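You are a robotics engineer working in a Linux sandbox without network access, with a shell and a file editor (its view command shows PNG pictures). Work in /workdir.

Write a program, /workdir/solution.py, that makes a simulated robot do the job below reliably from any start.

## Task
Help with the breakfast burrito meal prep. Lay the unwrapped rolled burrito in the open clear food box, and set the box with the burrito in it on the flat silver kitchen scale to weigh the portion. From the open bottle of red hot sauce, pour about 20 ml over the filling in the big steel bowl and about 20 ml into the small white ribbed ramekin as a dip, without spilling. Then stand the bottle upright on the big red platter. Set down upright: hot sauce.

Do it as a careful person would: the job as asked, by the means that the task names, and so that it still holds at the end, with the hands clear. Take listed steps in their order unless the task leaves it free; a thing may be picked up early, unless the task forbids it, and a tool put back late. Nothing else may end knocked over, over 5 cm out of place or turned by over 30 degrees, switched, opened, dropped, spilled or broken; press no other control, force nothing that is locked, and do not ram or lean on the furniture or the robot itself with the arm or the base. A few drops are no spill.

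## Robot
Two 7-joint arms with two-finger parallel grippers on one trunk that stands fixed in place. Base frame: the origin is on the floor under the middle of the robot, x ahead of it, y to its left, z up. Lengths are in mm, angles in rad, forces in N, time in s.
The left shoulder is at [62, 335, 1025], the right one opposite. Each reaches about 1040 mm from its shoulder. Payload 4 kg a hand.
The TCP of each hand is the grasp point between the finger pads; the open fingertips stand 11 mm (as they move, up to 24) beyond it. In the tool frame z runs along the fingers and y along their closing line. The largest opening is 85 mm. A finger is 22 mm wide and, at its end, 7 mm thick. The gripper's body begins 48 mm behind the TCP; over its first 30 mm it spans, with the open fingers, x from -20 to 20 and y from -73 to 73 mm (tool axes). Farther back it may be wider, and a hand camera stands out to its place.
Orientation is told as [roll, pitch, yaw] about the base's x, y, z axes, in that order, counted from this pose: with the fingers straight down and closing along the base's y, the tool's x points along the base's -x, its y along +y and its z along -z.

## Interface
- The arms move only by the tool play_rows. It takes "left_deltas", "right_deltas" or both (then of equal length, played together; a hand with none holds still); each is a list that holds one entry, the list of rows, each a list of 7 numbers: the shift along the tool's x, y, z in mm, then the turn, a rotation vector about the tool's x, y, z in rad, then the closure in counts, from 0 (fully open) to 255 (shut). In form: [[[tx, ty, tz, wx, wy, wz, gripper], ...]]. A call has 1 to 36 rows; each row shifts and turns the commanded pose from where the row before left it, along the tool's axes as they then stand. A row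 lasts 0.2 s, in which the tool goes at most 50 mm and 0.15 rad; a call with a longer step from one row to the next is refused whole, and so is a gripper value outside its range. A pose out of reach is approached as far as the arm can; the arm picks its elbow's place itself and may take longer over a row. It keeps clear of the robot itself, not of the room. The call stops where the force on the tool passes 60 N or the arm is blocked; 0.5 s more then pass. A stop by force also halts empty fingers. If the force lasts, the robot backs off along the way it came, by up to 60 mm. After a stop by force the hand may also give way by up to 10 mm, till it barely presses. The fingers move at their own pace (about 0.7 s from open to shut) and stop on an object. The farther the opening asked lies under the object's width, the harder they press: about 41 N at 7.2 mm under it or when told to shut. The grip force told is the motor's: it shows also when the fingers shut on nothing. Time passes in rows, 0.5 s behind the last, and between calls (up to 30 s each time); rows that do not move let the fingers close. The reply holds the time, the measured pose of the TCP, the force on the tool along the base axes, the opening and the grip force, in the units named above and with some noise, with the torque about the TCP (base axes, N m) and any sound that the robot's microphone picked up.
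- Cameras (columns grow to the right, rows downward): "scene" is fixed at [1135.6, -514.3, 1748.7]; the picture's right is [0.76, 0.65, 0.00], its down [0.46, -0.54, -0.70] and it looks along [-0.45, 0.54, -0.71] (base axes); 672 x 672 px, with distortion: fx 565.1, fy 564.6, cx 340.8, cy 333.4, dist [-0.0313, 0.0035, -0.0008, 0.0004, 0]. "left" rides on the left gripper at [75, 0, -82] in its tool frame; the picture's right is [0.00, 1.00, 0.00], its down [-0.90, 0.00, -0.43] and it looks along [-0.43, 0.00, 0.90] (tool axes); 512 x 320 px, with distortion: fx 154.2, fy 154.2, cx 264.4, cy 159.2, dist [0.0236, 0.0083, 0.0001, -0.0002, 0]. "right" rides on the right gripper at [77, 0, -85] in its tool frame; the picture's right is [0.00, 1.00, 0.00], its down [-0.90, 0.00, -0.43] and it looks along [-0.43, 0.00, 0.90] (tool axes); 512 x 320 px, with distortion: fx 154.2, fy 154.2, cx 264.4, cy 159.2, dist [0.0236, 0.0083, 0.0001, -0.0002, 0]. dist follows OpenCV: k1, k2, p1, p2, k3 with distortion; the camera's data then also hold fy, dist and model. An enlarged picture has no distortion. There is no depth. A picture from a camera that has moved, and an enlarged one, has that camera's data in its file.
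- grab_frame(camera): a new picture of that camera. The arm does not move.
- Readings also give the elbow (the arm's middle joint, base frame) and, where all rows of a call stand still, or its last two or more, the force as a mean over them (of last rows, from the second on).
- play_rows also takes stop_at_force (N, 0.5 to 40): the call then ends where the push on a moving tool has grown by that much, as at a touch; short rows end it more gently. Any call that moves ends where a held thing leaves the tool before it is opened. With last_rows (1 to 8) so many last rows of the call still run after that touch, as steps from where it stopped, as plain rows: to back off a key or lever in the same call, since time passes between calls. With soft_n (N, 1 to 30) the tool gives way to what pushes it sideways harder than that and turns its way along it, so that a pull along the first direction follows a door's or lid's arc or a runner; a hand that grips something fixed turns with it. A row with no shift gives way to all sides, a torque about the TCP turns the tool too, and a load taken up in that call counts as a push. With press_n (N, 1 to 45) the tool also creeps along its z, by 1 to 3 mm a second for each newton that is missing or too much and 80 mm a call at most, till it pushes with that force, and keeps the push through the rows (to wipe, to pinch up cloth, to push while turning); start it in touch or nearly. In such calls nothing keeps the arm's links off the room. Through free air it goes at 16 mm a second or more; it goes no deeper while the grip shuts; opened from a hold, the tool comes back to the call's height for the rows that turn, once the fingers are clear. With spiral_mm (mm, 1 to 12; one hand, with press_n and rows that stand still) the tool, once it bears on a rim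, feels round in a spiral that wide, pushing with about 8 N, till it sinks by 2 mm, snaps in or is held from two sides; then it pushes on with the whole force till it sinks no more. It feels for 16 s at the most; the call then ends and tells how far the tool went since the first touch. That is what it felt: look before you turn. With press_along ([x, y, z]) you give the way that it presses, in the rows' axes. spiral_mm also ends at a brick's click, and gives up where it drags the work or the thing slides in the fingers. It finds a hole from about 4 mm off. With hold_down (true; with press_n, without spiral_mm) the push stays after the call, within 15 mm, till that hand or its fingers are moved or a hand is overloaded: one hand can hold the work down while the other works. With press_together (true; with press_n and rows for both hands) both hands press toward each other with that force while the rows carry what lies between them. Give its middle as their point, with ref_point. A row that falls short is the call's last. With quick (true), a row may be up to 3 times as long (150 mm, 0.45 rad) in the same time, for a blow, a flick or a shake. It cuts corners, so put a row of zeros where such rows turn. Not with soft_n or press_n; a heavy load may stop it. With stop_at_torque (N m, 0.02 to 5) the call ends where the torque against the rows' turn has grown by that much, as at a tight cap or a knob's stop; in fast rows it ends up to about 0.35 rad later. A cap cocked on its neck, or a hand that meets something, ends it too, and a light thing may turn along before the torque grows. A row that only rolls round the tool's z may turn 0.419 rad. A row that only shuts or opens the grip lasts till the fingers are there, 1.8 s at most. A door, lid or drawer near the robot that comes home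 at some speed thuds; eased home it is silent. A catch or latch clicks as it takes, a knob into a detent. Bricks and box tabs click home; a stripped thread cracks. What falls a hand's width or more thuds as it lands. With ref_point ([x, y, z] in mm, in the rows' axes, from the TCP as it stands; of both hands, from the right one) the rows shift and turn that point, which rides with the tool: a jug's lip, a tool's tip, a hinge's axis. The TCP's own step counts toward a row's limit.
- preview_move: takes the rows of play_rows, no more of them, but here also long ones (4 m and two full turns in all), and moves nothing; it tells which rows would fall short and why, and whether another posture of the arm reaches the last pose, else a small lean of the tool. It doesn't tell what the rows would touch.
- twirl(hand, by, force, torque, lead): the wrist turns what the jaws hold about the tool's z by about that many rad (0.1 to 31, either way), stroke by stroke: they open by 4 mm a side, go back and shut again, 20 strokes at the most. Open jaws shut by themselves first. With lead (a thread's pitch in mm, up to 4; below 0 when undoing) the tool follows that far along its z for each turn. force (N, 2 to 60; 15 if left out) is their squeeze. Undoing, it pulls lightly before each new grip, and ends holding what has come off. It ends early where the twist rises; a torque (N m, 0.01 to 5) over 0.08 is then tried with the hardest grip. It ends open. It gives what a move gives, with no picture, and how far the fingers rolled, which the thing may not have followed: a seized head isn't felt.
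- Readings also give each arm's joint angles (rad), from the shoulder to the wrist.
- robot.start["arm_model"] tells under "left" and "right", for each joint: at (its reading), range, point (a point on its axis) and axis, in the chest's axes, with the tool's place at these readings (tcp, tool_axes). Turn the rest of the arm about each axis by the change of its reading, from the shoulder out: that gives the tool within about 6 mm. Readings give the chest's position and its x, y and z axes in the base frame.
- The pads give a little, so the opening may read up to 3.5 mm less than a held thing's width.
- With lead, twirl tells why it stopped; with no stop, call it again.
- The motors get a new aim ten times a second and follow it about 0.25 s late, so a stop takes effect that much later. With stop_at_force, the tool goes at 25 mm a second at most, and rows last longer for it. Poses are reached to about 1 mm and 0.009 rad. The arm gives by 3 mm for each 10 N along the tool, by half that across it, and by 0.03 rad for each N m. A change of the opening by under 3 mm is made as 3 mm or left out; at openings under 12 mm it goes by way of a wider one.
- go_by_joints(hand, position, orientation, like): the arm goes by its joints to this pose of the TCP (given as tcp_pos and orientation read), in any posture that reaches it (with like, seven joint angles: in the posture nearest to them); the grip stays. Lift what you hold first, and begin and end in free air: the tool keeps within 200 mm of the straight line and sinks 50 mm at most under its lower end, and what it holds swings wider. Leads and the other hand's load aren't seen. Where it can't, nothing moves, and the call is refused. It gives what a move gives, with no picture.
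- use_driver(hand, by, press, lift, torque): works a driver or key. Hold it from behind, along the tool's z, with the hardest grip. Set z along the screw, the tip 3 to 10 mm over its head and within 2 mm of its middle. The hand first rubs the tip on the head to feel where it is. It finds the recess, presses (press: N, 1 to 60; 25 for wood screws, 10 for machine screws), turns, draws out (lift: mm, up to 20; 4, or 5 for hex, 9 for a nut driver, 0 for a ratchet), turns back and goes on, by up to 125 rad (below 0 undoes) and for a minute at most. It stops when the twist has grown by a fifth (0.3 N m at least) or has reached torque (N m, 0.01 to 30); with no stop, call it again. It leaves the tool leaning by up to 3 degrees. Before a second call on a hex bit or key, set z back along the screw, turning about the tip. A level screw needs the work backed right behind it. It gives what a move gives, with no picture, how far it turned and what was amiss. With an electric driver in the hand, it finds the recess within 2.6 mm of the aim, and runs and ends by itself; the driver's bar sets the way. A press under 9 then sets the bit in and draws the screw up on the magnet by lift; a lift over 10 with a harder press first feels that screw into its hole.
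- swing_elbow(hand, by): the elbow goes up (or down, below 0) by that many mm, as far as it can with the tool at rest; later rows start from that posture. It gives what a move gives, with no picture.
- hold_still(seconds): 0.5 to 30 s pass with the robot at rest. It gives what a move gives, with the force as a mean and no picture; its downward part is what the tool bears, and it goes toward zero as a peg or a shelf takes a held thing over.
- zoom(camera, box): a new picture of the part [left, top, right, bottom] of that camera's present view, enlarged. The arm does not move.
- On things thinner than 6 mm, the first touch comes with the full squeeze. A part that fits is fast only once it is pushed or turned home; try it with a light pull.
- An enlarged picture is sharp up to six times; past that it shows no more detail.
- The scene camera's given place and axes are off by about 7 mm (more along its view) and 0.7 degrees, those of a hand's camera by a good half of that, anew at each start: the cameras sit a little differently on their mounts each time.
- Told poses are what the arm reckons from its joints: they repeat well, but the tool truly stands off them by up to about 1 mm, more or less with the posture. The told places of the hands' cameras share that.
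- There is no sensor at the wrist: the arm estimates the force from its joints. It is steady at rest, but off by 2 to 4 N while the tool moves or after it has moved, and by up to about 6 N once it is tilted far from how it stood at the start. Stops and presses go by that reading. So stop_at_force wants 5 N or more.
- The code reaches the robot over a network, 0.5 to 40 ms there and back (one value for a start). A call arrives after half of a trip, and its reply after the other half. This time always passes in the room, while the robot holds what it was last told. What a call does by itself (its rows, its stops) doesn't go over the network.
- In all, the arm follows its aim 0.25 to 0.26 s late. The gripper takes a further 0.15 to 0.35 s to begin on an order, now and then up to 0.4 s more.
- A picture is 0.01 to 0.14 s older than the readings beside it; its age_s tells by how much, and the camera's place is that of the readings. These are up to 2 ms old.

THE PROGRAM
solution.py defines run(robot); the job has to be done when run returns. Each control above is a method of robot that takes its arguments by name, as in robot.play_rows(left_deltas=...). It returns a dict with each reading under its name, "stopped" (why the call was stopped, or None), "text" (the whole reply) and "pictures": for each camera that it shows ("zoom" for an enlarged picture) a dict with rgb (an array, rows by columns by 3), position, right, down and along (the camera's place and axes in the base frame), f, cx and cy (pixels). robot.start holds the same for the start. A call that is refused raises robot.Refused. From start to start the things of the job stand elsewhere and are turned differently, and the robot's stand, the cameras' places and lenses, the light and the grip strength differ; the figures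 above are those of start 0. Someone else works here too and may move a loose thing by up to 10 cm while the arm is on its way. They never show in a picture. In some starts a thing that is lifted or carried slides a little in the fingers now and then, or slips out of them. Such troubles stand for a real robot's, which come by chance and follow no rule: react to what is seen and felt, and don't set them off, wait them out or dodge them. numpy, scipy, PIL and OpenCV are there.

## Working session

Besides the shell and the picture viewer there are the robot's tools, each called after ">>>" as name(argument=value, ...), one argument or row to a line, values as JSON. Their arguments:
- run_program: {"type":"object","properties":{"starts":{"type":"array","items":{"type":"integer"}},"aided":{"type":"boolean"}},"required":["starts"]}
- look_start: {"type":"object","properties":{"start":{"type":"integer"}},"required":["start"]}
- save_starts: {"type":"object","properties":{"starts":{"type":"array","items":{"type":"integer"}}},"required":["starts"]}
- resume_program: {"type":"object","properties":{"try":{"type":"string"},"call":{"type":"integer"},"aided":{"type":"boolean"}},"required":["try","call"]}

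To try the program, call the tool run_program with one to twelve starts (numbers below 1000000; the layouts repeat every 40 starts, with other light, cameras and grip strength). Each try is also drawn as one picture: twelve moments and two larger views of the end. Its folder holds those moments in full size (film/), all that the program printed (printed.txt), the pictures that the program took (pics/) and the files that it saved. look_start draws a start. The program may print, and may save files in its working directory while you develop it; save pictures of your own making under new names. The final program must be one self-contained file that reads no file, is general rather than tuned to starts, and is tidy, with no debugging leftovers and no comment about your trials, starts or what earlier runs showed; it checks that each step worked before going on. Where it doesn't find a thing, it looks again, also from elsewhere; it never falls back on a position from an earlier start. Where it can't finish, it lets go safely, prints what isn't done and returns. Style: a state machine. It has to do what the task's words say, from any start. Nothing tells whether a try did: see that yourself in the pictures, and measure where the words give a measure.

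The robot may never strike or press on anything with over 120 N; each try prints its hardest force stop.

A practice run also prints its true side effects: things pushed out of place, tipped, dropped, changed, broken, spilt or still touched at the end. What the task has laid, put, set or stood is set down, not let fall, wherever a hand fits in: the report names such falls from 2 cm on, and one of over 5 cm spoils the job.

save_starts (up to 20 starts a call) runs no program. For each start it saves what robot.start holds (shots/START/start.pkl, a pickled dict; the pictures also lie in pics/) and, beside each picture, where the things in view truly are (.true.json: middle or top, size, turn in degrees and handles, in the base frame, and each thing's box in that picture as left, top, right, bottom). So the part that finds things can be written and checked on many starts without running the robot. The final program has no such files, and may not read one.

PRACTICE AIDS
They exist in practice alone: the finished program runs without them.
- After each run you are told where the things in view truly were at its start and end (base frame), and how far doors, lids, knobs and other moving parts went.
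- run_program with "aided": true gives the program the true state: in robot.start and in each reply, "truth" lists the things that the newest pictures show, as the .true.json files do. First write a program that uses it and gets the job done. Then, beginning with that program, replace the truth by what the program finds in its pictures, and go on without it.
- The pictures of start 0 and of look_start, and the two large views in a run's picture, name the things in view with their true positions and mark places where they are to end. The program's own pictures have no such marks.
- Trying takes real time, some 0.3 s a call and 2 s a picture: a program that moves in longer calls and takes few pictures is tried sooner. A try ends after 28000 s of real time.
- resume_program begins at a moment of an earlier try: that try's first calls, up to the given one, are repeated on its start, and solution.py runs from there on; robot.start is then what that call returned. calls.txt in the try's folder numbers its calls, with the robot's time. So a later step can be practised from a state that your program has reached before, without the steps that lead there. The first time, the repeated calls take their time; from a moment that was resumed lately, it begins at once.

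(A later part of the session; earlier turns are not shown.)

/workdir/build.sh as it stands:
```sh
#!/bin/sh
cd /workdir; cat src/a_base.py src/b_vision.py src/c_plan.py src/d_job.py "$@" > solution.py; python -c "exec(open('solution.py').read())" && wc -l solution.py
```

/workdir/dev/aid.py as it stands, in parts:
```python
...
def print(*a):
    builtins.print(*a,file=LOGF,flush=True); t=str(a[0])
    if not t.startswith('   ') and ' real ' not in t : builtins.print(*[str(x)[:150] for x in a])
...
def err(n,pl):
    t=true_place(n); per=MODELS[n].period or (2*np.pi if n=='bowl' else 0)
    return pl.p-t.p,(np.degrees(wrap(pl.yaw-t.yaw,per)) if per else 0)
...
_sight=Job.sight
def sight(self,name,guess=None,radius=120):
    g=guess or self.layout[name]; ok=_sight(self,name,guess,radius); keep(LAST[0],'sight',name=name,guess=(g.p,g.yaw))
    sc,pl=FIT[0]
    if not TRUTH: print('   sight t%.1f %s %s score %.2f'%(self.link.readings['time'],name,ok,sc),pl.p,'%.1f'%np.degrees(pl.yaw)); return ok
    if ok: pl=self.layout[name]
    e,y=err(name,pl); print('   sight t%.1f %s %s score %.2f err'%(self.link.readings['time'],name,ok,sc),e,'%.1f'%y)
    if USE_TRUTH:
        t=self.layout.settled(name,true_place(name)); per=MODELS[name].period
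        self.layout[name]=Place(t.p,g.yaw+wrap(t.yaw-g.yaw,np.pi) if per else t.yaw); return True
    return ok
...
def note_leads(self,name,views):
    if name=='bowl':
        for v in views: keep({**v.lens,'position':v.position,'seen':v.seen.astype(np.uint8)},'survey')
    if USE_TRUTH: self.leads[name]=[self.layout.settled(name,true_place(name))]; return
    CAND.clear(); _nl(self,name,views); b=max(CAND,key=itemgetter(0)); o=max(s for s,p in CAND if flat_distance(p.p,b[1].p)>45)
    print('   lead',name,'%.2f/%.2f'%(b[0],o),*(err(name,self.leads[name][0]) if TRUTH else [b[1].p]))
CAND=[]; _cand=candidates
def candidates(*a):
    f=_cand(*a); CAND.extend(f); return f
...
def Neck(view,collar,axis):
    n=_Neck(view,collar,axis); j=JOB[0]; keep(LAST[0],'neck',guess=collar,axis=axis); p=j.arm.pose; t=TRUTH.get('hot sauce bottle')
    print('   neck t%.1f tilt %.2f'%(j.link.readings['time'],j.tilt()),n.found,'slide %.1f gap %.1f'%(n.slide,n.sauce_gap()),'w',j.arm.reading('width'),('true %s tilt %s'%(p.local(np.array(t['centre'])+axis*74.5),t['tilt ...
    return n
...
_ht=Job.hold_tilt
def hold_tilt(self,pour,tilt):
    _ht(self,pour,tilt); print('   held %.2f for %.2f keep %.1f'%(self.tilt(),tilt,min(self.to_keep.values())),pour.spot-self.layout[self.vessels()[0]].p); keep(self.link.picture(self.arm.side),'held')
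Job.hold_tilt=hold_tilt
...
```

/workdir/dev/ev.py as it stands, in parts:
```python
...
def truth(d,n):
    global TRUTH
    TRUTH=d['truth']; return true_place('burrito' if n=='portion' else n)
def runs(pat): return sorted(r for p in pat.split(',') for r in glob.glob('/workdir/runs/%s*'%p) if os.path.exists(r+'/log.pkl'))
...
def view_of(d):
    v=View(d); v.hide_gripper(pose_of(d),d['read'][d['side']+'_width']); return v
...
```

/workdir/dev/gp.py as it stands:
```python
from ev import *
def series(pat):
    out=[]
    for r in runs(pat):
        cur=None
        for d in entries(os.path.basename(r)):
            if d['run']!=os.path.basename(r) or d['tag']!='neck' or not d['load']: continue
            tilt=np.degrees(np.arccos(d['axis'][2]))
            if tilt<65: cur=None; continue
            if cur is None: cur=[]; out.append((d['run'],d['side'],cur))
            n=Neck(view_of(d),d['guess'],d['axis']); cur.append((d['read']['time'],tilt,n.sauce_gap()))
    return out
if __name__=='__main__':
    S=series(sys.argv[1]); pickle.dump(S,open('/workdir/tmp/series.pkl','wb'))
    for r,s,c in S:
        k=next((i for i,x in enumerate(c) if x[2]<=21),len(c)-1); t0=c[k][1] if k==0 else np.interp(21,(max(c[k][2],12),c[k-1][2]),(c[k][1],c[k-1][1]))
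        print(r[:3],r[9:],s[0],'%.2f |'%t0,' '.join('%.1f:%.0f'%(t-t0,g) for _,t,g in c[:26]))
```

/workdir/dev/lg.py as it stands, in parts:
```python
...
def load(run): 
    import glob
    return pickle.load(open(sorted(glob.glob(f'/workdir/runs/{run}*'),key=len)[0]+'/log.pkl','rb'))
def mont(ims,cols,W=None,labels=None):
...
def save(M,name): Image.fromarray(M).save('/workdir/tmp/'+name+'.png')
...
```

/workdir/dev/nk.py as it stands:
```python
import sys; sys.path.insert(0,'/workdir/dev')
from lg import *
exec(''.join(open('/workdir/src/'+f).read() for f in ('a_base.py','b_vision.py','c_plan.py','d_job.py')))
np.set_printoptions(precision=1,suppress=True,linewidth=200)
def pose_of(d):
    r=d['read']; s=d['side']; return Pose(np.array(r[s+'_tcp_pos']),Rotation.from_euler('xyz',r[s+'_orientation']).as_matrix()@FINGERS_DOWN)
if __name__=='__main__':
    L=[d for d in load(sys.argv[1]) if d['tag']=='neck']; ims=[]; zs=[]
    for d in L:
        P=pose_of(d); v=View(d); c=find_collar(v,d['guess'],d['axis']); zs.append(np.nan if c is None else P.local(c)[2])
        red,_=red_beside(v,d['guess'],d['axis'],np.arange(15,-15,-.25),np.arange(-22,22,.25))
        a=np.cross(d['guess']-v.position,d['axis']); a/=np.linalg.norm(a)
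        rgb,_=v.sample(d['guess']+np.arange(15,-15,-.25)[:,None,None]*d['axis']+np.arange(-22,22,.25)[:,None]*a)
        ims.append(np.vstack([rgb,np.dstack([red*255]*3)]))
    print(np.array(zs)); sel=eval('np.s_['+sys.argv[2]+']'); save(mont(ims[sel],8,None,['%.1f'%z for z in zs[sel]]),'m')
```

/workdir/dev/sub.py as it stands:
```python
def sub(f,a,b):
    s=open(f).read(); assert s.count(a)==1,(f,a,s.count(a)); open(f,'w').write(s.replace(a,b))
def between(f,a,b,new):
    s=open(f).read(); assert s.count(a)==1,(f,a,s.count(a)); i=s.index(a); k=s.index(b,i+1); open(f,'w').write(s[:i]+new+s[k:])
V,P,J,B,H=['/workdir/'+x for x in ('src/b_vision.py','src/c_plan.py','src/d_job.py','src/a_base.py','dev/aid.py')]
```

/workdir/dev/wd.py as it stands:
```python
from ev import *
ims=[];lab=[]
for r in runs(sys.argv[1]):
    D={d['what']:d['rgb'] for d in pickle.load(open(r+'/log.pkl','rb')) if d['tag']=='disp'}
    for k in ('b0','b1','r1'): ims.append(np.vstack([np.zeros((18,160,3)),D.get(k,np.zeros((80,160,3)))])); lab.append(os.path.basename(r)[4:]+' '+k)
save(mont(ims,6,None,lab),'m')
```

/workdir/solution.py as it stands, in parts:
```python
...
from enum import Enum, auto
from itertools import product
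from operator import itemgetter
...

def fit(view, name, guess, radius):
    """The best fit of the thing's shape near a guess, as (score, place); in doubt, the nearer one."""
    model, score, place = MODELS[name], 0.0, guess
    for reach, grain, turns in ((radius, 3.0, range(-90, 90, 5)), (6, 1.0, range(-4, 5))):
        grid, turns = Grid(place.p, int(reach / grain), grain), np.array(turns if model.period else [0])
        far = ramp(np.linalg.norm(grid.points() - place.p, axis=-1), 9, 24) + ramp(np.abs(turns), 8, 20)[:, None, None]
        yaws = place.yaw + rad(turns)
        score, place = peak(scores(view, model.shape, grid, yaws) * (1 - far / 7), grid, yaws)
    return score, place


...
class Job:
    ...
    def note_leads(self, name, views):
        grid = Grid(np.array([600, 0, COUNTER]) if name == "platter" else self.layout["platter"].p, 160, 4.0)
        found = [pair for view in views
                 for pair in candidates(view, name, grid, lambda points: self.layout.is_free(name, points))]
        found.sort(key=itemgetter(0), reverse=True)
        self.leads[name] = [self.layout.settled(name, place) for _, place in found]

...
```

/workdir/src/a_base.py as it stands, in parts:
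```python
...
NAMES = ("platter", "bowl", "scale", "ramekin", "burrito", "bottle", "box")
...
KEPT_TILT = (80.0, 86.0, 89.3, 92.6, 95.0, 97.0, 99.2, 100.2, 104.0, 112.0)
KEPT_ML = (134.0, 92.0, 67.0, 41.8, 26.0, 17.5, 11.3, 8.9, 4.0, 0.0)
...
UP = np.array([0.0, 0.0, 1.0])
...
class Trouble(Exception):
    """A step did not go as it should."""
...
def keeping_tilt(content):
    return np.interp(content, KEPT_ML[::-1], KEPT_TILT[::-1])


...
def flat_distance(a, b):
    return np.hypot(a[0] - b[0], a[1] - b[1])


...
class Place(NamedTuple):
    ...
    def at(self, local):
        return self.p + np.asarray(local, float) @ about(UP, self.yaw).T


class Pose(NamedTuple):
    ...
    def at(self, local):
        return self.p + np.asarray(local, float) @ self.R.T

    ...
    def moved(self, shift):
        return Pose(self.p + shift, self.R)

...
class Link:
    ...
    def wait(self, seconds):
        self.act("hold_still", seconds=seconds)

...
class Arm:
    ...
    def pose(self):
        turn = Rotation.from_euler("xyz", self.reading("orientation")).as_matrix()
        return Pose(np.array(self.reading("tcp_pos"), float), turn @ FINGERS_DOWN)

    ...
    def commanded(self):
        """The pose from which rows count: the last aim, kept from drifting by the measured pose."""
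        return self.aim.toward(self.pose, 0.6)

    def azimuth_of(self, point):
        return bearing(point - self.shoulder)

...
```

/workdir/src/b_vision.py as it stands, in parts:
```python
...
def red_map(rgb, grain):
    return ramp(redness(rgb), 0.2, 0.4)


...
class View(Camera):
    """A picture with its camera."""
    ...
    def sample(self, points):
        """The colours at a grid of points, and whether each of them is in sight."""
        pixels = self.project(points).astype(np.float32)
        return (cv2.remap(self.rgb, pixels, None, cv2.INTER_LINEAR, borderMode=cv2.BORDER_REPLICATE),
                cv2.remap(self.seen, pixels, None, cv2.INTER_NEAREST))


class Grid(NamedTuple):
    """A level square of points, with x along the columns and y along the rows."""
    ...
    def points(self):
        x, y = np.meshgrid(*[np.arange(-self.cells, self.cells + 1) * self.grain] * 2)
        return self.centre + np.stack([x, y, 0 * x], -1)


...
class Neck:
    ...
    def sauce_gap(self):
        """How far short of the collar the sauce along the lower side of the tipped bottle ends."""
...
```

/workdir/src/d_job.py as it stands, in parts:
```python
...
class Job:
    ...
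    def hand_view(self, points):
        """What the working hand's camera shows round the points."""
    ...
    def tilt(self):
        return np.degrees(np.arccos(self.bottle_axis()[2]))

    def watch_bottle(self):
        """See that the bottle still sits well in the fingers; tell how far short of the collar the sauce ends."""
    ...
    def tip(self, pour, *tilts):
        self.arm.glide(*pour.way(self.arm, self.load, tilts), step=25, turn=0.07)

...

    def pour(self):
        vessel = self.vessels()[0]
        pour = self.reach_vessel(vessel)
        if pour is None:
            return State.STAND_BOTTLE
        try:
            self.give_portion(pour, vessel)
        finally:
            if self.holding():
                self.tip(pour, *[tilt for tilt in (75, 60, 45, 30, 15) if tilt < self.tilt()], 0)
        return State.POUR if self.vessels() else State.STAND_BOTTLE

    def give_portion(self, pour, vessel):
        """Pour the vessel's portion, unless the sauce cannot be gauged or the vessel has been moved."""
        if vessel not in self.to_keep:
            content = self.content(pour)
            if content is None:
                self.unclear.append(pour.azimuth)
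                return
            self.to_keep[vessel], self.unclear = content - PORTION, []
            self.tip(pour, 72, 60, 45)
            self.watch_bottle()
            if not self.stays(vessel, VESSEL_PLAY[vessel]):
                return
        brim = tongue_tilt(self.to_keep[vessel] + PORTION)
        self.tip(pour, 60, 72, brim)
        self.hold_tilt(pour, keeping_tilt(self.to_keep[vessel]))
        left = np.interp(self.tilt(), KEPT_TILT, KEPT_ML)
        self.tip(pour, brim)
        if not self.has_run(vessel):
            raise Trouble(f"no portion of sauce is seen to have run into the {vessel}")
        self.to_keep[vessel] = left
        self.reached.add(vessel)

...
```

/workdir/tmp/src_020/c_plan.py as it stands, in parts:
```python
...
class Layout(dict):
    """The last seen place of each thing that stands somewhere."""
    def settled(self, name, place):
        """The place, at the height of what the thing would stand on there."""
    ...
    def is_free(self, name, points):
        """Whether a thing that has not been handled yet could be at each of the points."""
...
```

>>> run_program(
  starts=[10,11,14,17,18,19],
  aided=true,
)

```text
start 10: the program crashed; ended at 318 s after 183 calls; force stops 0; side effects: hot sauce is still touched; picture: runs/021_start10/film.png
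truly, at the start (base frame, mm): rolled burrito middle [766.0, 172.0, 932.0]; food box top [856.0, 452.0, 914.0], turned 118.0 degrees; food box middle [856.0, 452.0, 940.0], turned 118.0 degrees; kitchen scale pan top [648.0, 410.0, 928.0], turned -90.0 degrees; hot sauce bottle middle [681.0, -209.0, 1001.0], turned 153.0 degrees; steel mixing bowl middle [1004.0, -57.0, 963.0], turned 180.0 degrees; ramekin middle [948.0, 233.0, 933.0], turned -173.0 degrees; red platter top [664.0, 81.0, 914.0], turned 180.0 degrees; lid middle [600.0, -180.0, 919.0], turned 180.0 degrees; kitchen scale tare button middle [544.0, 355.0, 929.0], slid to -0.0 (shut 0.0, open 2.0)
truly, at the end (base frame, mm): rolled burrito middle [766.0, 172.0, 932.0]; food box top [856.0, 452.0, 914.0], turned 118.0 degrees; food box middle [856.0, 452.0, 940.0], turned 118.0 degrees; kitchen scale pan top [648.0, 410.0, 928.0], turned -90.0 degrees; hot sauce bottle middle [648.0, 415.0, 1040.0], turned -176.0 degrees; steel mixing bowl middle [1004.0, -57.0, 963.0], turned 180.0 degrees; ramekin middle [948.0, 233.0, 933.0], turned -173.0 degrees; red platter top [664.0, 81.0, 914.0], turned 180.0 degrees; kitchen scale middle [630.0, 410.0, 919.0], turned -90.0 degrees; kitchen scale tare button middle [544.0, 355.0, 929.0], slid to -0.0 (shut 0.0, open 2.0); red platter middle [664.0, 101.0, 922.0], turned 180.0 degrees
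truly, parts that move: kitchen scale tare button slides from 0 (shut) to 2 (open) mm: -0 at the start, -0 to -0 on the way, -0 at the end
GAUGE bowl 79.4 aside -75 left
GAUGE ramekin 55.5 aside -75 left
reached {'boxed', 'stood', 'bowl', 'ramekin', 'weighed'}
Traceback (most recent call last):
  File "solution.py", line 1635, in run
    bottle_to(j,'scale'); read_display(j,'b1'); bottle_to(j,at_height(j.layout['platter'].p,PLATTER_FLOOR))
                                                ~~~~~~~~~^^^^^^^^^^^^^^^^^^^^^^^^^^^^^^^^^^^^^^^^^^^^^^^^^^
  File "solution.py", line 1612, in bottle_to
    foot=j.layout.pan() if base=='scale' else base
                           ^^^^^^^^^^^^^
ValueError: The truth value of an array with more than one element is ambiguous. Use a.any() or a.all()

start 11: the program crashed; ended at 511 s after 275 calls; force stops 0; side effects: hot sauce is still touched; picture: runs/021_start11/film.png
truly, at the start (base frame, mm): rolled burrito middle [716.0, 172.0, 932.0]; food box middle [841.0, 474.0, 940.0], turned -138.0 degrees; kitchen scale pan top [598.0, 410.0, 928.0], turned -90.0 degrees; hot sauce bottle middle [678.0, -207.0, 1001.0], turned -14.0 degrees; steel mixing bowl middle [954.0, -57.0, 963.0], turned 180.0 degrees; ramekin middle [946.0, 277.0, 933.0], turned -177.0 degrees; red platter top [614.0, 81.0, 914.0], turned 180.0 degrees; lid middle [550.0, -180.0, 919.0], turned 180.0 degrees; kitchen scale tare button middle [494.0, 355.0, 929.0], slid to -0.0 (shut 0.0, open 2.0); red platter middle [614.0, 101.0, 922.0], turned 180.0 degrees
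truly, at the end (base frame, mm): rolled burrito middle [716.0, 172.0, 932.0]; food box top [841.0, 474.0, 914.0], turned -138.0 degrees; food box middle [841.0, 474.0, 940.0], turned -138.0 degrees; kitchen scale pan top [598.0, 410.0, 928.0], turned -90.0 degrees; hot sauce bottle middle [597.0, 411.0, 1040.0], turned 46.0 degrees; steel mixing bowl middle [954.0, -57.0, 963.0], turned 180.0 degrees; ramekin middle [946.0, 277.0, 933.0], turned -177.0 degrees; red platter top [614.0, 81.0, 914.0], turned 180.0 degrees; kitchen scale middle [580.0, 410.0, 919.0], turned -90.0 degrees; kitchen scale tare button middle [494.0, 355.0, 929.0], slid to -0.0 (shut 0.0, open 2.0); red platter middle [614.0, 101.0, 922.0], turned 180.0 degrees
truly, parts that move: kitchen scale tare button slides from 0 (shut) to 2 (open) mm: -0 at the start, -0 to -0 on the way, -0 at the end
GAUGE bowl 69.9 aside -75 left
POUR: no portion of sauce is seen to have run into the bowl
POUR: no portion of sauce is seen to have run into the bowl
GAUGE ramekin 46.7 aside -75 left
reached {'stood', 'weighed', 'boxed', 'ramekin', 'bowl'}
Traceback (most recent call last):
  File "solution.py", line 1635, in run
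    bottle_to(j,'scale'); read_display(j,'b1'); bottle_to(j,at_height(j.layout['platter'].p,PLATTER_FLOOR))
                                                ~~~~~~~~~^^^^^^^^^^^^^^^^^^^^^^^^^^^^^^^^^^^^^^^^^^^^^^^^^^
  File "solution.py", line 1612, in bottle_to
    foot=j.layout.pan() if base=='scale' else base
                           ^^^^^^^^^^^^^
ValueError: The truth value of an array with more than one element is ambiguous. Use a.any() or a.all()

start 14: the program crashed; ended at 335 s after 178 calls; force stops 0; side effects: hot sauce is still touched; picture: runs/021_start14/film.png
truly, at the start (base frame, mm): rolled burrito middle [561.0, 451.0, 932.0]; food box top [481.0, 821.0, 914.0], turned -67.0 degrees; food box middle [481.0, 821.0, 940.0], turned -67.0 degrees; kitchen scale pan top [310.0, 536.0, 928.0], turned -45.0 degrees; hot sauce bottle middle [766.0, 132.0, 1001.0], turned 23.0 degrees; steel mixing bowl middle [891.0, 458.0, 963.0], turned -135.0 degrees; ramekin middle [700.0, 762.0, 933.0], turned 122.0 degrees; red platter top [554.0, 315.0, 914.0], turned -135.0 degrees; kitchen scale tare button middle [275.0, 424.0, 929.0], slid to -0.0 (shut 0.0, open 2.0); kitchen scale middle [297.0, 523.0, 919.0], turned -45.0 degrees; red platter middle [539.0, 329.0, 922.0], turned -135.0 degrees; lid middle [693.0, 85.0, 919.0], turned -135.0 degrees
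truly, at the end (base frame, mm): rolled burrito middle [561.0, 451.0, 932.0]; food box top [481.0, 821.0, 914.0], turned -67.0 degrees; food box middle [481.0, 821.0, 940.0], turned -67.0 degrees; kitchen scale pan top [310.0, 536.0, 928.0], turned -45.0 degrees; hot sauce bottle middle [307.0, 539.0, 1040.0], turned 105.0 degrees; steel mixing bowl middle [891.0, 458.0, 963.0], turned -135.0 degrees; ramekin middle [700.0, 762.0, 933.0], turned 122.0 degrees; red platter top [554.0, 315.0, 914.0], turned -135.0 degrees; kitchen scale middle [297.0, 523.0, 919.0], turned -45.0 degrees; kitchen scale tare button middle [275.0, 424.0, 929.0], slid to -0.0 (shut 0.0, open 2.0); red platter middle [539.0, 329.0, 922.0], turned -135.0 degrees
truly, parts that move: kitchen scale tare button slides from 0 (shut) to 2 (open) mm: -0 at the start, -0 to -0 on the way, -0 at the end
GAUGE bowl 69.3 aside -75 left
GAUGE ramekin 57.1 aside -75 left
reached {'bowl', 'weighed', 'boxed', 'stood', 'ramekin'}
Traceback (most recent call last):
  File "solution.py", line 1635, in run
    bottle_to(j,'scale'); read_display(j,'b1'); bottle_to(j,at_height(j.layout['platter'].p,PLATTER_FLOOR))
                                                ~~~~~~~~~^^^^^^^^^^^^^^^^^^^^^^^^^^^^^^^^^^^^^^^^^^^^^^^^^^
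  File "solution.py", line 1612, in bottle_to
    foot=j.layout.pan() if base=='scale' else base
                           ^^^^^^^^^^^^^
ValueError: The truth value of an array with more than one element is ambiguous. Use a.any() or a.all()

start 17: the program crashed; ended at 330 s after 185 calls; force stops 0; side effects: hot sauce is still touched; picture: runs/021_start17/film.png
truly, at the start (base frame, mm): rolled burrito middle [716.0, 122.0, 932.0]; food box top [887.0, 481.0, 914.0], turned 161.0 degrees; food box middle [887.0, 481.0, 940.0], turned 161.0 degrees; kitchen scale pan top [598.0, 360.0, 928.0], turned -90.0 degrees; hot sauce bottle middle [642.0, -263.0, 1001.0], turned -138.0 degrees; steel mixing bowl middle [954.0, -107.0, 963.0], turned 180.0 degrees; ramekin middle [880.0, 150.0, 933.0], turned 180.0 degrees; red platter top [614.0, 31.0, 914.0], turned 180.0 degrees; kitchen scale tare button middle [494.0, 305.0, 929.0], slid to -0.0 (shut 0.0, open 2.0); lid middle [550.0, -230.0, 919.0], turned 180.0 degrees; red platter middle [614.0, 51.0, 922.0], turned 180.0 degrees; kitchen scale middle [580.0, 360.0, 919.0], turned -90.0 degrees
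truly, at the end (base frame, mm): rolled burrito middle [716.0, 122.0, 932.0]; food box top [887.0, 481.0, 914.0], turned 161.0 degrees; food box middle [887.0, 481.0, 940.0], turned 161.0 degrees; kitchen scale pan top [598.0, 360.0, 928.0], turned -90.0 degrees; hot sauce bottle middle [598.0, 361.0, 1039.0], turned -101.0 degrees; steel mixing bowl middle [954.0, -107.0, 963.0], turned 180.0 degrees; ramekin middle [880.0, 150.0, 933.0], turned 180.0 degrees; red platter top [614.0, 31.0, 914.0], turned 180.0 degrees; kitchen scale middle [580.0, 360.0, 919.0], turned -90.0 degrees; island right drawer middle [730.0, 422.0, 752.0], slid to 0.0 (shut 0.0, open 360.0); red platter middle [614.0, 51.0, 922.0], turned 180.0 degrees
truly, parts that move: kitchen scale tare button slides from 0 (shut) to 2 (open) mm: -0 at the start, -0 to -0 on the way, -0 at the end; island right drawer slides from 0 (shut) to 360 (open) mm: 0 at the start, 0 to 0 on the way, 0 at the end
GAUGE bowl 62.6 aside -75 left
GAUGE ramekin None aside -75 left
reached {'stood', 'boxed', 'ramekin', 'weighed', 'bowl'}
Traceback (most recent call last):
  File "solution.py", line 1635, in run
    bottle_to(j,'scale'); read_display(j,'b1'); bottle_to(j,at_height(j.layout['platter'].p,PLATTER_FLOOR))
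                                                ~~~~~~~~~^^^^^^^^^^^^^^^^^^^^^^^^^^^^^^^^^^^^^^^^^^^^^^^^^^
  File "solution.py", line 1612, in bottle_to
    foot=j.layout.pan() if base=='scale' else base
                           ^^^^^^^^^^^^^
ValueError: The truth value of an array with more than one element is ambiguous. Use a.any() or a.all()

start 18: the program crashed; ended at 373 s after 205 calls; force stops 0; side effects: hot sauce is still touched; picture: runs/021_start18/film.png
truly, at the start (base frame, mm): rolled burrito middle [716.0, 72.0, 932.0]; food box top [933.0, 349.0, 914.0], turned -177.0 degrees; food box middle [933.0, 349.0, 940.0], turned -177.0 degrees; kitchen scale pan top [598.0, 310.0, 928.0], turned -90.0 degrees; hot sauce bottle middle [666.0, -262.0, 1001.0], turned 162.0 degrees; steel mixing bowl middle [954.0, -157.0, 963.0], turned 180.0 degrees; ramekin middle [963.0, 203.0, 933.0], turned -24.0 degrees; red platter top [614.0, -19.0, 914.0], turned 180.0 degrees; kitchen scale tare button middle [494.0, 255.0, 929.0], slid to -0.0 (shut 0.0, open 2.0); lid middle [550.0, -280.0, 919.0], turned 180.0 degrees; red platter middle [614.0, 1.0, 922.0], turned 180.0 degrees; kitchen scale middle [580.0, 310.0, 919.0], turned -90.0 degrees
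truly, at the end (base frame, mm): rolled burrito middle [716.0, 72.0, 932.0]; food box top [933.0, 349.0, 914.0], turned -177.0 degrees; food box middle [933.0, 349.0, 940.0], turned -177.0 degrees; kitchen scale pan top [598.0, 310.0, 928.0], turned -90.0 degrees; hot sauce bottle middle [598.0, 311.0, 1040.0], turned 164.0 degrees; steel mixing bowl middle [954.0, -157.0, 963.0], turned 180.0 degrees; ramekin middle [963.0, 203.0, 933.0], turned -24.0 degrees; red platter top [614.0, -19.0, 914.0], turned 180.0 degrees; kitchen scale middle [580.0, 310.0, 919.0], turned -90.0 degrees; kitchen scale tare button middle [494.0, 255.0, 929.0], slid to -0.0 (shut 0.0, open 2.0); red platter middle [614.0, 1.0, 922.0], turned 180.0 degrees
truly, parts that move: kitchen scale tare button slides from 0 (shut) to 2 (open) mm: -0 at the start, -0 to -0 on the way, -0 at the end
GAUGE bowl 78.3 aside -75 left
GAUGE ramekin 58.8 aside 75 left
STAND_BOTTLE: the bottle has slid in the fingers
reached {'weighed', 'ramekin', 'boxed', 'bowl', 'stood'}
Traceback (most recent call last):
  File "solution.py", line 1635, in run
    bottle_to(j,'scale'); read_display(j,'b1'); bottle_to(j,at_height(j.layout['platter'].p,PLATTER_FLOOR))
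                                                ~~~~~~~~~^^^^^^^^^^^^^^^^^^^^^^^^^^^^^^^^^^^^^^^^^^^^^^^^^^
  File "solution.py", line 1612, in bottle_to
    foot=j.layout.pan() if base=='scale' else base
                           ^^^^^^^^^^^^^
ValueError: The truth value of an array with more than one element is ambiguous. Use a.any() or a.all()

start 19: the program crashed; ended at 437 s after 246 calls; force stops 0; side effects: hot sauce is still touched; picture: runs/021_start19/film.png
truly, at the start (base frame, mm): rolled burrito middle [716.0, 122.0, 932.0]; food box top [925.0, 436.0, 914.0], turned 89.0 degrees; food box middle [925.0, 436.0, 940.0], turned 89.0 degrees; kitchen scale pan top [598.0, 360.0, 928.0], turned -90.0 degrees; hot sauce bottle middle [693.0, -265.0, 1001.0], turned -3.0 degrees; steel mixing bowl middle [954.0, -107.0, 963.0], turned 180.0 degrees; ramekin middle [953.0, 260.0, 933.0], turned -13.0 degrees; red platter top [614.0, 31.0, 914.0], turned 180.0 degrees; kitchen scale tare button middle [494.0, 305.0, 929.0], slid to -0.0 (shut 0.0, open 2.0); lid middle [550.0, -230.0, 919.0], turned 180.0 degrees; red platter middle [614.0, 51.0, 922.0], turned 180.0 degrees; kitchen scale middle [580.0, 360.0, 919.0], turned -90.0 degrees
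truly, at the end (base frame, mm): rolled burrito middle [716.0, 122.0, 932.0]; food box top [925.0, 436.0, 914.0], turned 89.0 degrees; food box middle [925.0, 436.0, 940.0], turned 89.0 degrees; kitchen scale pan top [598.0, 360.0, 928.0], turned -90.0 degrees; hot sauce bottle middle [597.0, 362.0, 1040.0], turned 36.0 degrees; steel mixing bowl middle [954.0, -107.0, 963.0], turned 180.0 degrees; ramekin middle [953.0, 260.0, 933.0], turned -13.0 degrees; red platter top [614.0, 31.0, 914.0], turned 180.0 degrees; kitchen scale middle [580.0, 360.0, 919.0], turned -90.0 degrees; kitchen scale tare button middle [494.0, 305.0, 929.0], slid to -0.0 (shut 0.0, open 2.0); red platter middle [614.0, 51.0, 922.0], turned 180.0 degrees
truly, parts that move: kitchen scale tare button slides from 0 (shut) to 2 (open) mm: -0 at the start, -0 to -0 on the way, -0 at the end
GAUGE bowl 60.8 aside -75 left
GAUGE ramekin 34.9 aside 75 left
POUR: no portion of sauce is seen to have run into the ramekin
reached {'boxed', 'stood', 'bowl', 'weighed', 'ramekin'}
Traceback (most recent call last):
  File "solution.py", line 1635, in run
    bottle_to(j,'scale'); read_display(j,'b1'); bottle_to(j,at_height(j.layout['platter'].p,PLATTER_FLOOR))
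                                                ~~~~~~~~~^^^^^^^^^^^^^^^^^^^^^^^^^^^^^^^^^^^^^^^^^^^^^^^^^^
  File "solution.py", line 1612, in bottle_to
    foot=j.layout.pan() if base=='scale' else base
                           ^^^^^^^^^^^^^
ValueError: The truth value of an array with more than one element is ambiguous. Use a.any() or a.all()
```

```bash
cd /workdir; sed -i "s/if base=='scale' else/if isinstance(base,str) else/" dev/w.py; cd dev; python wd.py 021; for s in 10 11 14 17 18 19; do echo "== $s"; grep -E "GAUGE|held|puddle|POUR:|lead|stop|slide -?[3-9]|slide -?[0-9][0-9]" ../runs/021_start$s/log.txt | sed -E 's/   lead ([a-z]+) ([0-9./]+).*/\1 \2/' | cut -c1-110 | tr '\n' '|' ; echo; done; python gp.py 021
```

```text
== 10
platter 0.88/0.56|platter 0.92/0.60|bowl 0.80/0.22|scale 0.79/0.14|ramekin 0.80/0.33|burrito 0.72/0.35|bottle 0.10/0.01|box 0.39/0.27|GAUGE bowl 79.4 aside -75 left|   held 90.46 for 90.30 keep 59.4 [-54.4  51.6 170. ]|GAUGE ramekin 55.5 aside -75 left|   held 93.55 for 93.36 keep 36.8 [  0.   0. 100.]|   puddle True|
== 11
platter 0.89/0.55|platter 0.93/0.61|bowl 0.81/0.21|scale 0.78/0.14|ramekin 0.76/0.22|burrito 0.66/0.35|bottle 0.10/0.02|box 0.53/0.34|GAUGE bowl 69.9 aside -75 left|   held 91.71 for 91.54 keep 49.9 [-37.5  65.  170. ]|POUR: no portion of sauce is seen to have run into the bowl|   held 91.87 for 91.54 keep 49.9 [-36.4  65.6 170. ]|POUR: no portion of sauce is seen to have run into the bowl|   held 91.66 for 91.54 keep 49.9 [-48.2  57.5 170. ]|GAUGE ramekin 46.7 aside -75 left|   held 94.85 for 94.72 keep 27.9 [  0.   0. 100.]|   puddle True|
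== 14
platter 0.88/0.55|platter 0.92/0.71|bowl 0.84/0.20|scale 0.71/0.15|ramekin 0.77/0.25|burrito 0.72/0.35|bottle 0.07/0.01|box 0.49/0.39|   stop t91.7 stopped in row 8 (left hand): the force on the tool changed by as much as was asked; the command|   neck t170.5 tilt 83.11 True slide -5.0 gap 36.2 w 44.0 true [ 81.1  -0.9 -27.1] tilt 82|GAUGE bowl 69.3 aside -75 left|   held 91.74 for 91.62 keep 49.3 [-55.3  50.7 170. ]|GAUGE ramekin 57.1 aside -75 left|   held 94.91 for 94.64 keep 28.4 [  0.   0. 100.]|   puddle True|
== 17
platter 0.91/0.58|platter 0.92/0.59|bowl 0.79/0.21|scale 0.79/0.17|ramekin 0.82/0.25|burrito 0.71/0.33|bottle 0.11/0.02|box 0.47/0.25|GAUGE bowl 62.6 aside -75 left|   held 92.41 for 92.50 keep 42.6 [-70.9  24.4 170. ]|GAUGE ramekin None aside -75 left|   held 95.60 for 95.64 keep 23.3 [  0.   0. 100.]|   puddle True|
== 18
platter 0.91/0.61|platter 0.91/0.57|bowl 0.78/0.19|scale 0.83/0.14|ramekin 0.88/0.34|burrito 0.78/0.39|bottle 0.13/0.04|box 0.49/0.38|GAUGE bowl 78.3 aside -75 left|   held 90.34 for 90.44 keep 58.3 [-32.9  67.4 170. ]|GAUGE ramekin 58.8 aside 75 left|   held 93.26 for 93.03 keep 38.9 [  0.   0. 100.]|   puddle True|   neck t242.8 tilt 0.23 True slide -8.8 gap 25.2 w 43.9 true [ 76.7   0.1 -25.5] tilt 3|
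== 19
platter 0.90/0.57|platter 0.92/0.57|bowl 0.81/0.20|scale 0.82/0.16|ramekin 0.87/0.29|burrito 0.78/0.35|bottle 0.16/0.04|box 0.52/0.29|GAUGE bowl 60.8 aside -75 left|   held 93.16 for 92.75 keep 40.8 [-71.7  21.9 170. ]|GAUGE ramekin 34.9 aside 75 left|   held 97.45 for 97.35 keep 16.5 [  0.   0. 100.]|   puddle False|   puddle False|   puddle False|   puddle False|   puddle False|POUR: no portion of sauce is seen to have run into the ramekin|   held 97.56 for 97.35 keep 16.5 [  0.   0. 100.]|   puddle True|
021 10 l 86.11 | -13.9:49 -10.4:44 -7.7:44 -5.4:40 -3.9:38 -2.4:35 -2.0:33 -1.3:32 -1.1:30 -0.2:27 -0.1:22 0.6:16
021 10 l 86.22 | 0.0:36
021 10 l 89.66 | -2.0:33 -1.3:32 -1.2:31 -0.5:28 0.2:18
021 11 l 87.49 | -15.1:49 -11.6:47 -8.0:42 -5.8:39 -4.4:39 -3.5:37 -2.3:34 -1.7:32 -1.4:31 -0.8:29 -0.0:22 0.0:16
021 11 l 87.64 | 0.0:10 0.0:10 0.0:10 0.0:10 0.0:10
021 11 l 87.65 | 0.0:10 0.0:10 0.0:10 0.0:10 0.0:10
021 11 l 87.42 | 0.0:37
021 11 l 91.09 | -2.1:25 -1.6:24 -1.1:25 -0.5:23 -0.1:24 0.4:10
021 14 l 87.57 | -15.4:52 -11.7:46 -8.0:43 -6.0:40 -4.5:36 -3.6:35 -3.0:34 -2.3:34 -1.7:32 -1.0:29 -1.0:28 0.0:22 0.0:14
021 14 l 87.45 | 0.0:36
021 14 l 89.41 | 0.0:32 0.0:19
021 17 l 88.55 | -16.6:53 -12.2:50 -8.8:44 -6.0:42 -3.9:39 -2.3:36 -1.5:33 -1.1:33 -0.6:30 -0.0:21 0.4:14
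021 17 l 88.74 | 0.0:10 0.0:34
021 17 l 93.41 | -3.2:36 -2.8:34 -2.0:32 -1.4:24 -0.9:31 0.0:38
021 18 l 86.27 | -14.2:48 -10.4:45 -7.5:40 -5.6:40 -4.2:37 -3.0:36 -2.4:34 -1.6:32 -1.0:31 -1.0:28 -0.1:26 -0.2:22 0.5:17
021 18 l 86.45 | 0.0:32
021 18 l 89.13 | -1.8:31 -1.1:32 -0.6:31 -0.2:28 0.2:15
021 19 l 88.80 | -16.7:41 -14.7:41 -13.2:40 -12.1:39 -10.6:40 -9.2:40 -7.7:40 -6.4:40 -5.5:40 -3.9:38 -2.8:36 -1.6:33 -1.3:32 -1.2:30 -0.2:24 0.2:17
021 19 l 88.88 | 0.0:10 0.0:10 0.0:10 0.0:10 0.0:36
021 19 l 93.29 | -2.3:36 -1.4:34 -0.6:32 0.0:25 -0.1:12
```

View /workdir/tmp/m.png

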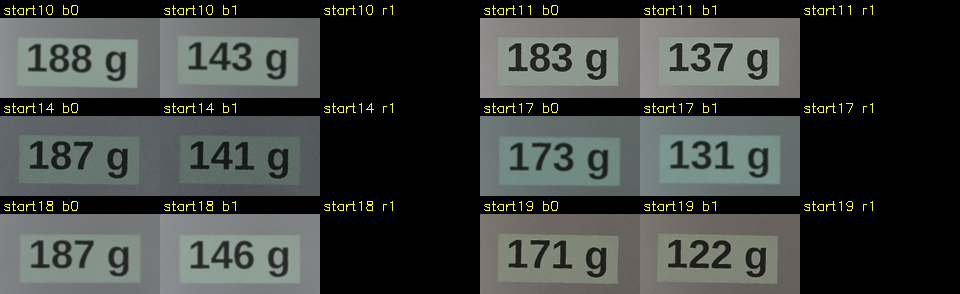

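```bash
cd /workdir/dev; cat > nk6.py <<'E'
from ev import *
for r in ('021_start11','021_start18','021_start14'):
    L=[d for d in load(r) if d['tag']=='neck']; M=None; o=[]
    Ms=[np.array([d[k] for k in('right','down','along')])@pose_of(d).R for d in L]; M=Rotation.from_matrix(Ms).mean().as_matrix()
    for d in L:
        P=pose_of(d); R2=M.T@np.array([d[k] for k in('right','down','along')]); a=P.R.T@d['axis']
        t1,t2=np.degrees(np.arccos(d['axis'][2])),np.degrees(np.arccos(np.clip((R2.T@a)[2],-1,1)))
        if t1>84: o.append('%.2f/%.2f:%.0f'%(t1,t2,Neck(view_of(d),d['guess'],d['axis']).sauce_gap()))
    print(r,' '.join(o)); print(L[5]['right'],list(L[5]['right']),L[5]['read']['left_orientation'])
ims=[];lab=[]
L=[d for d in load('021_start11') if d['tag']=='neck']; i=[k for k,d in enumerate(L) if Neck(view_of(d),d['guess'],d['axis']).sauce_gap()==10 and d['axis'][2]<.2]
for k in (i[0],i[2],i[4],i[5],i[9]): ims.append(L[k]['rgb']); lab.append('11 t%.0f'%L[k]['read']['time'])
for r in runs('021'):
    P=[d for d in pickle.load(open(r+'/log.pkl','rb')) if d['tag']=='puddle']
    for d in P[:1]+P[4:]:
        pts=Grid(d['place']+UP*10,30,1.0).points(); v=view_of(d); rgb,seen=v.sample(pts); ims.append(d['rgb']); lab.append(r[-7:]+' %.2f seen %.2f'%((red_map(rgb,1)*seen).mean(),seen.mean()))
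    for d in [d for d in pickle.load(open(r+'/log.pkl','rb')) if d['tag']=='held'][-1:]:
        if r[-2:] in('19','18'): ims.append(d['rgb']); lab.append(r[-7:]+' held')
save(mont(ims,5,380,lab),'m')
E
python nk6.py
```

```text
021_start11 85.21/85.24:34 85.75/85.72:32 86.11/86.17:31 86.68/86.68:29 87.47/87.45:22 87.53/87.51:16 87.64/87.60:10 87.64/87.60:10 87.64/87.60:10 87.64/87.60:10 87.64/87.60:10 87.65/87.68:10 87.65/87.68:10 87.65/87.68:10 87.65/87.68:10 87.65/87.68:10 87.42/87.49:37 88.99/89.02:25 89.47/89.52:24 90.00/90.06:25 90.56/90.52:23 90.99/90.95:24 91.46/91.49:10
[-0.2 -0.3 -0.9] [np.float64(-0.2395), np.float64(-0.253), np.float64(-0.9374)] [-1.255, 0.171, 1.908]
021_start18 84.64/84.63:32 85.29/85.26:31 85.26/85.24:28 86.17/86.12:26 86.11/86.10:22 86.75/86.79:17 86.45/86.44:32 87.30/87.25:31 88.02/87.98:32 88.52/88.48:31 88.96/88.99:28 89.28/89.24:15
[-0.3 -0.2 -0.9] [np.float64(-0.3142), np.float64(-0.1565), np.float64(-0.9364)] [-1.253, 0.171, 1.552]
021_start14 84.61/84.57:34 85.24/85.23:34 85.88/85.89:32 86.56/86.57:29 86.56/86.53:28 87.57/87.63:22 87.57/87.59:14 87.45/87.37:36 89.41/89.40:32 89.41/89.39:19
[-0.1 -0.3 -0.9] [np.float64(-0.1416), np.float64(-0.3153), np.float64(-0.9384)] [-1.262, 0.173, 2.224]
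```

View /workdir/tmp/m.png

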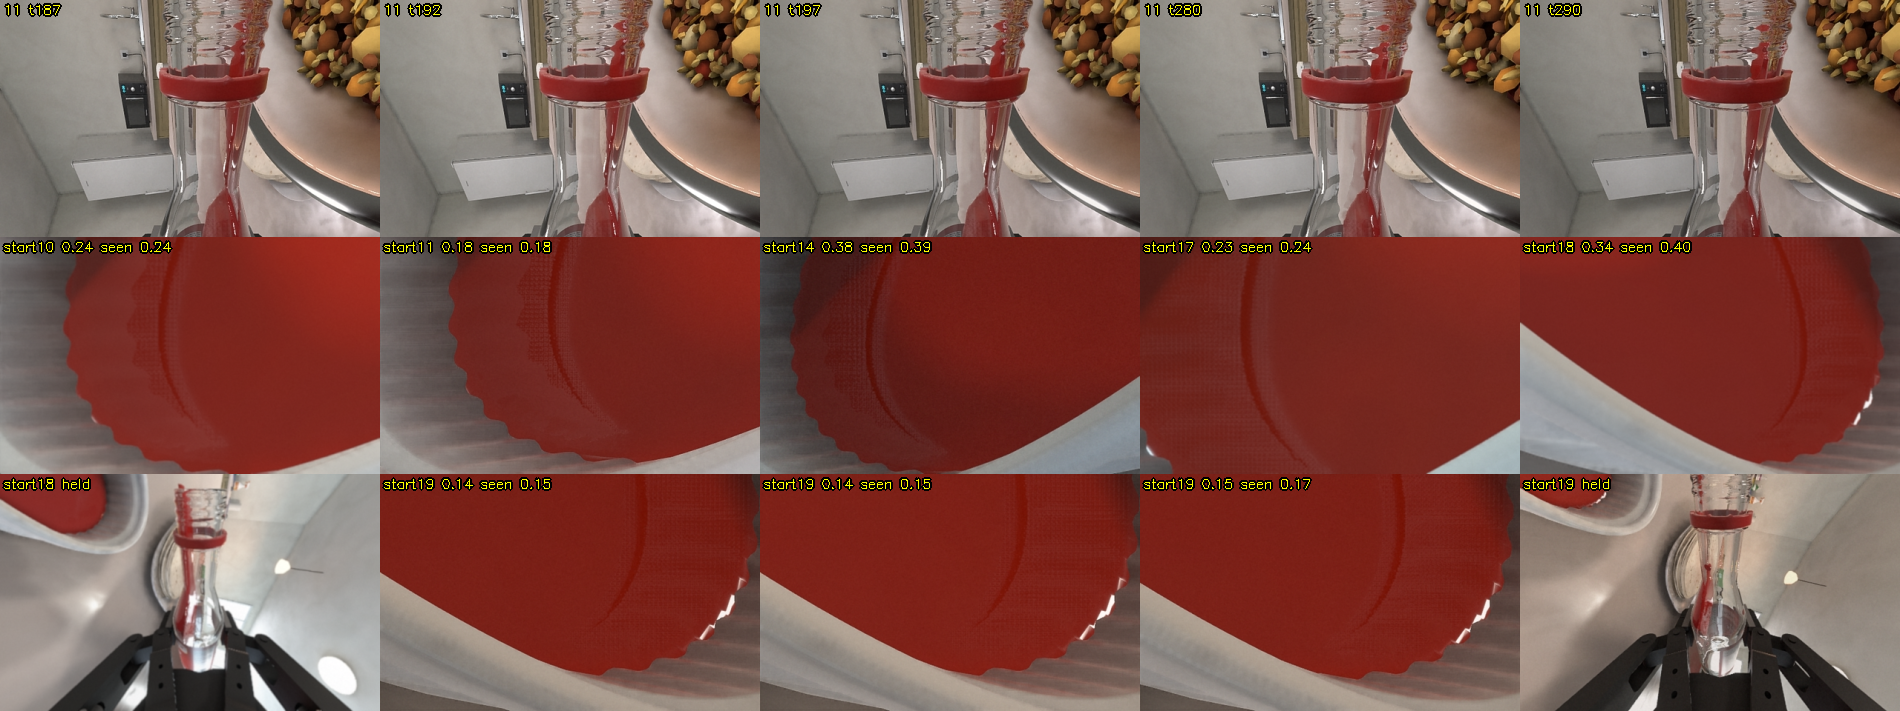

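```bash
cd /workdir; cat > tmp/ed2.py <<'E'
import sys; sys.path.insert(0,'/workdir/dev')
from sub import *
between(B,'''        """The pose from which rows count''','''
    def azimuth_of''','''        """The pose from which rows count: the last aim, unless the TCP is measured to have drifted from it."""
        drift = self.pose.p - self.aim.p
        return self.aim.moved(drift) if np.linalg.norm(drift) > 1.8 else self.aim
''')
between(J,"    def hold_tilt(","    def pour(self):",'''    def hold_tilt(self, pour, asked, tilt):
        """Tip the bottle on to a measured tilt, the last of it in small steps; hold it till it has stopped running."""
        for _ in range(10):
            short = tilt - self.tilt()
            if short < 0.2:
                break
            asked += max(0.2, short - 0.5)
            self.tip(pour, asked)
        self.link.wait(9)

    def sauce_has_sunk(self, pour, brim):
        """Whether the sauce, once it has drained from the neck, stays out of it at the tilt that filled it before."""
        for _ in range(3):
            self.tip(pour, 70)
            self.link.wait(3)
            self.tip(pour, brim)
            if self.watch_bottle() > 30:
                return True
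        return False

    def sauce_in_ramekin(self):
        points = Grid(self.layout["ramekin"].p + UP * 10, 30, 1.0).points()
        rgb, seen = self.hand_view(points.reshape(-1, 3)).sample(points)
        return (red_map(rgb, 1.0) * seen).sum() > 0.3 * seen.sum()

''')
between(J,"        self.hold_tilt(pour, keeping","            raise Trouble(f\"no portion",'''        self.hold_tilt(pour, brim, keeping_tilt(self.to_keep[vessel]))
        left = np.interp(self.tilt(), KEPT_TILT, KEPT_ML)
        if not (self.sauce_in_ramekin() if vessel == "ramekin" else self.sauce_has_sunk(pour, brim)):
''')
sub(H,'''def hold_tilt(self,pour,tilt):
    _ht(self,pour,tilt);''','''def hold_tilt(self,pour,asked,tilt):
    _ht(self,pour,asked,tilt);''')
E
python tmp/ed2.py; ./build.sh dev/aid.py; cd dev; cat > sv2.py <<'E'
from ev import *
n=sys.argv[2]; done=set(); ims=[]; lab=[]
for r in runs(sys.argv[1])[::-1]:
    s=r.split('start')[1]
    if s in done: continue
    done.add(s)
    L=[d for d in pickle.load(open(r+'/log.pkl','rb')) if d['tag']=='survey'][:3]; views=[View(d) for d in L]
    for v,d in zip(views,L): v.seen=d['seen'].astype(np.float32)
    lay=Layout(); 
    for m in NAMES[:NAMES.index(n)]: lay[m]=lay.settled(m,truth(L[0],m))
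    t=truth(L[0],n); grid=Grid(lay['platter'].p,160,4.0); o=[]
    F=[(sc,pl,i) for i,v in enumerate(views) for sc,pl in candidates(v,n,grid,lambda P:lay.is_free(n,P))]; F.sort(key=lambda x:-x[0])
    tot=[sum(max([s2 for s2,p2,k in F if k==i and flat_distance(p2.p,p.p)<45],default=0) for i in range(3)) for _,p,_ in F]
    ok=[flat_distance(f[1].p,t.p)<45 for f in F]
    b=[f for f,k in zip(F,ok) if not k][0]
    print(s,'true',['%d(%d)'%(f[0]*100,f[2]) for f,k in zip(F,ok) if k],'false %d(%d)'%(b[0]*100,b[2]),'sum %.2f/%.2f'%(max([x for x,k in zip(tot,ok) if k],default=0),max(x for x,k in zip(tot,ok) if not k)),flush=True)
    x,y=np.meshgrid(np.arange(-130,130,1.2),np.arange(-90,90,1.2)); ims.append(views[b[2]].sample(b[1].at(np.stack([x,y,0*x+55],-1)))[0]); lab.append('%s %d'%(s,b[0]*100))
save(mont(ims,6,None,lab),'m')
E
timeout 570 python sv2.py 016,018,021 box
```

```text
1603 solution.py
19 true ['51(0)', '49(2)'] false 29(2) sum 1.01/0.29
18 true ['49(0)', '38(2)'] false 36(0) sum 0.88/0.58
17 true ['47(0)', '44(2)'] false 25(1) sum 0.92/0.25
14 true ['48(2)', '36(0)'] false 39(0) sum 0.85/0.39
11 true ['51(2)', '30(0)'] false 34(0) sum 0.83/0.58
10 true ['39(0)', '36(2)'] false 24(0) sum 0.75/0.25
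2 true ['46(2)', '32(0)'] false 32(2) sum 0.79/0.32
16 true ['54(2)', '48(0)'] false 28(0) sum 1.03/0.28
15 true ['47(2)', '46(0)'] false 27(0) sum 0.94/0.28
13 true ['48(2)', '40(0)'] false 21(0) sum 0.89/0.22
9 true ['34(2)', '30(0)'] false 27(0) sum 0.65/0.50
8 true ['37(2)', '33(0)'] false 22(0) sum 0.71/0.23
7 true ['50(2)', '46(0)'] false 24(0) sum 0.96/0.24
5 true ['51(0)', '42(2)'] false 27(0) sum 0.94/0.28
3 true ['52(2)', '39(0)'] false 25(2) sum 0.92/0.26
1 true ['33(2)', '33(0)'] false 27(0) sum 0.67/0.28
0 true ['39(0)', '33(2)'] false 26(2) sum 0.73/0.26
```

View /workdir/tmp/m.png

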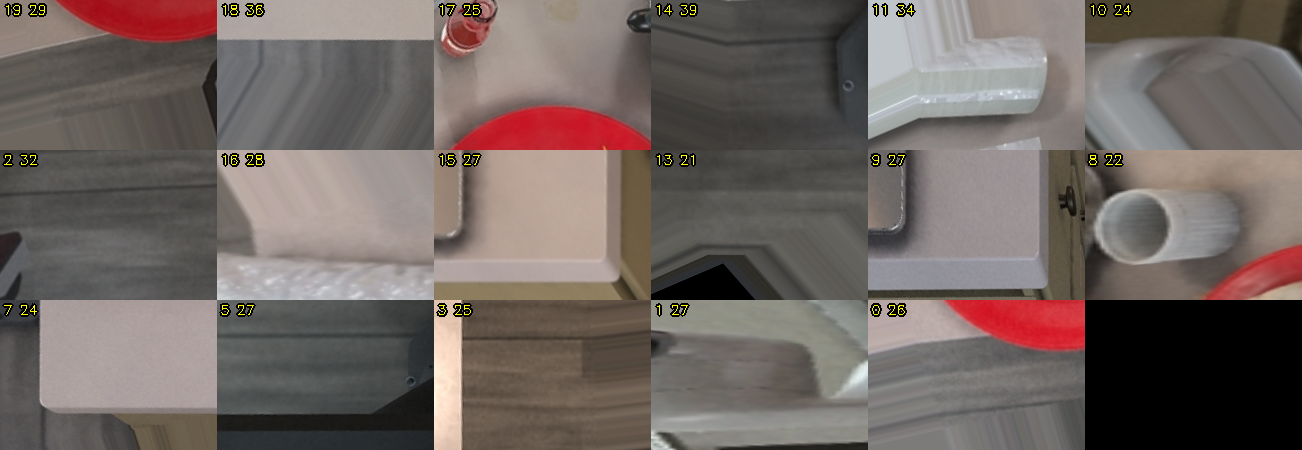

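```bash
cd /workdir; cat > tmp/ed3.py <<'E'
import sys; sys.path.insert(0,'/workdir/dev')
from sub import *
sub(V,'''def fit(view, name, guess, radius):''','''def ranked(finds):
    """The distinct places among the candidates of several views, first those that more views agree on."""
    def support(find):
        near = ([score for score, place in view if flat_distance(place.p, find[1].p) < 45] for view in finds)
        return find[0] + sum(max(scores, default=0) for scores in near)

    places = []
    for _, place in sorted(chain(*finds), key=support, reverse=True):
        if all(flat_distance(place.p, other.p) >= 45 for other in places):
            places.append(place)
    return places


def fit(view, name, guess, radius):''')
sub(V,"        return find[0] + sum(max(scores, default=0) for scores in near)","        return find[0] + sum(max(group, default=0) for group in near)")
sub(B,"from itertools import product","from itertools import chain, product")
between(J,"        found = [pair for view in views","\n    def sight(",'''        finds = [candidates(view, name, grid, lambda points: self.layout.is_free(name, points)) for view in views]
        self.leads[name] = [self.layout.settled(name, place) for place in ranked(finds)]
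''')
sub(H,'''b=max(CAND,key=itemgetter(0)); o=max(s for s,p in CAND if flat_distance(p.p,b[1].p)>45)
    print('   lead',name,'%.2f/%.2f'%(b[0],o),*(err(name,self.leads[name][0]) if TRUTH else [b[1].p]))''','''b,o=(sum(s for s,p in CAND if flat_distance(p.p,l.p)<45) for l in self.leads[name][:2])
    print('   lead',name,'%.2f/%.2f'%(b,o),*(err(name,self.leads[name][0]) if TRUTH else [self.leads[name][0].p]))''')
E
python tmp/ed3.py; ./build.sh dev/aid.py; python -m pyflakes solution.py 2>&1 | head
```

```text
1614 solution.py
python3.13: No module named pyflakes
```

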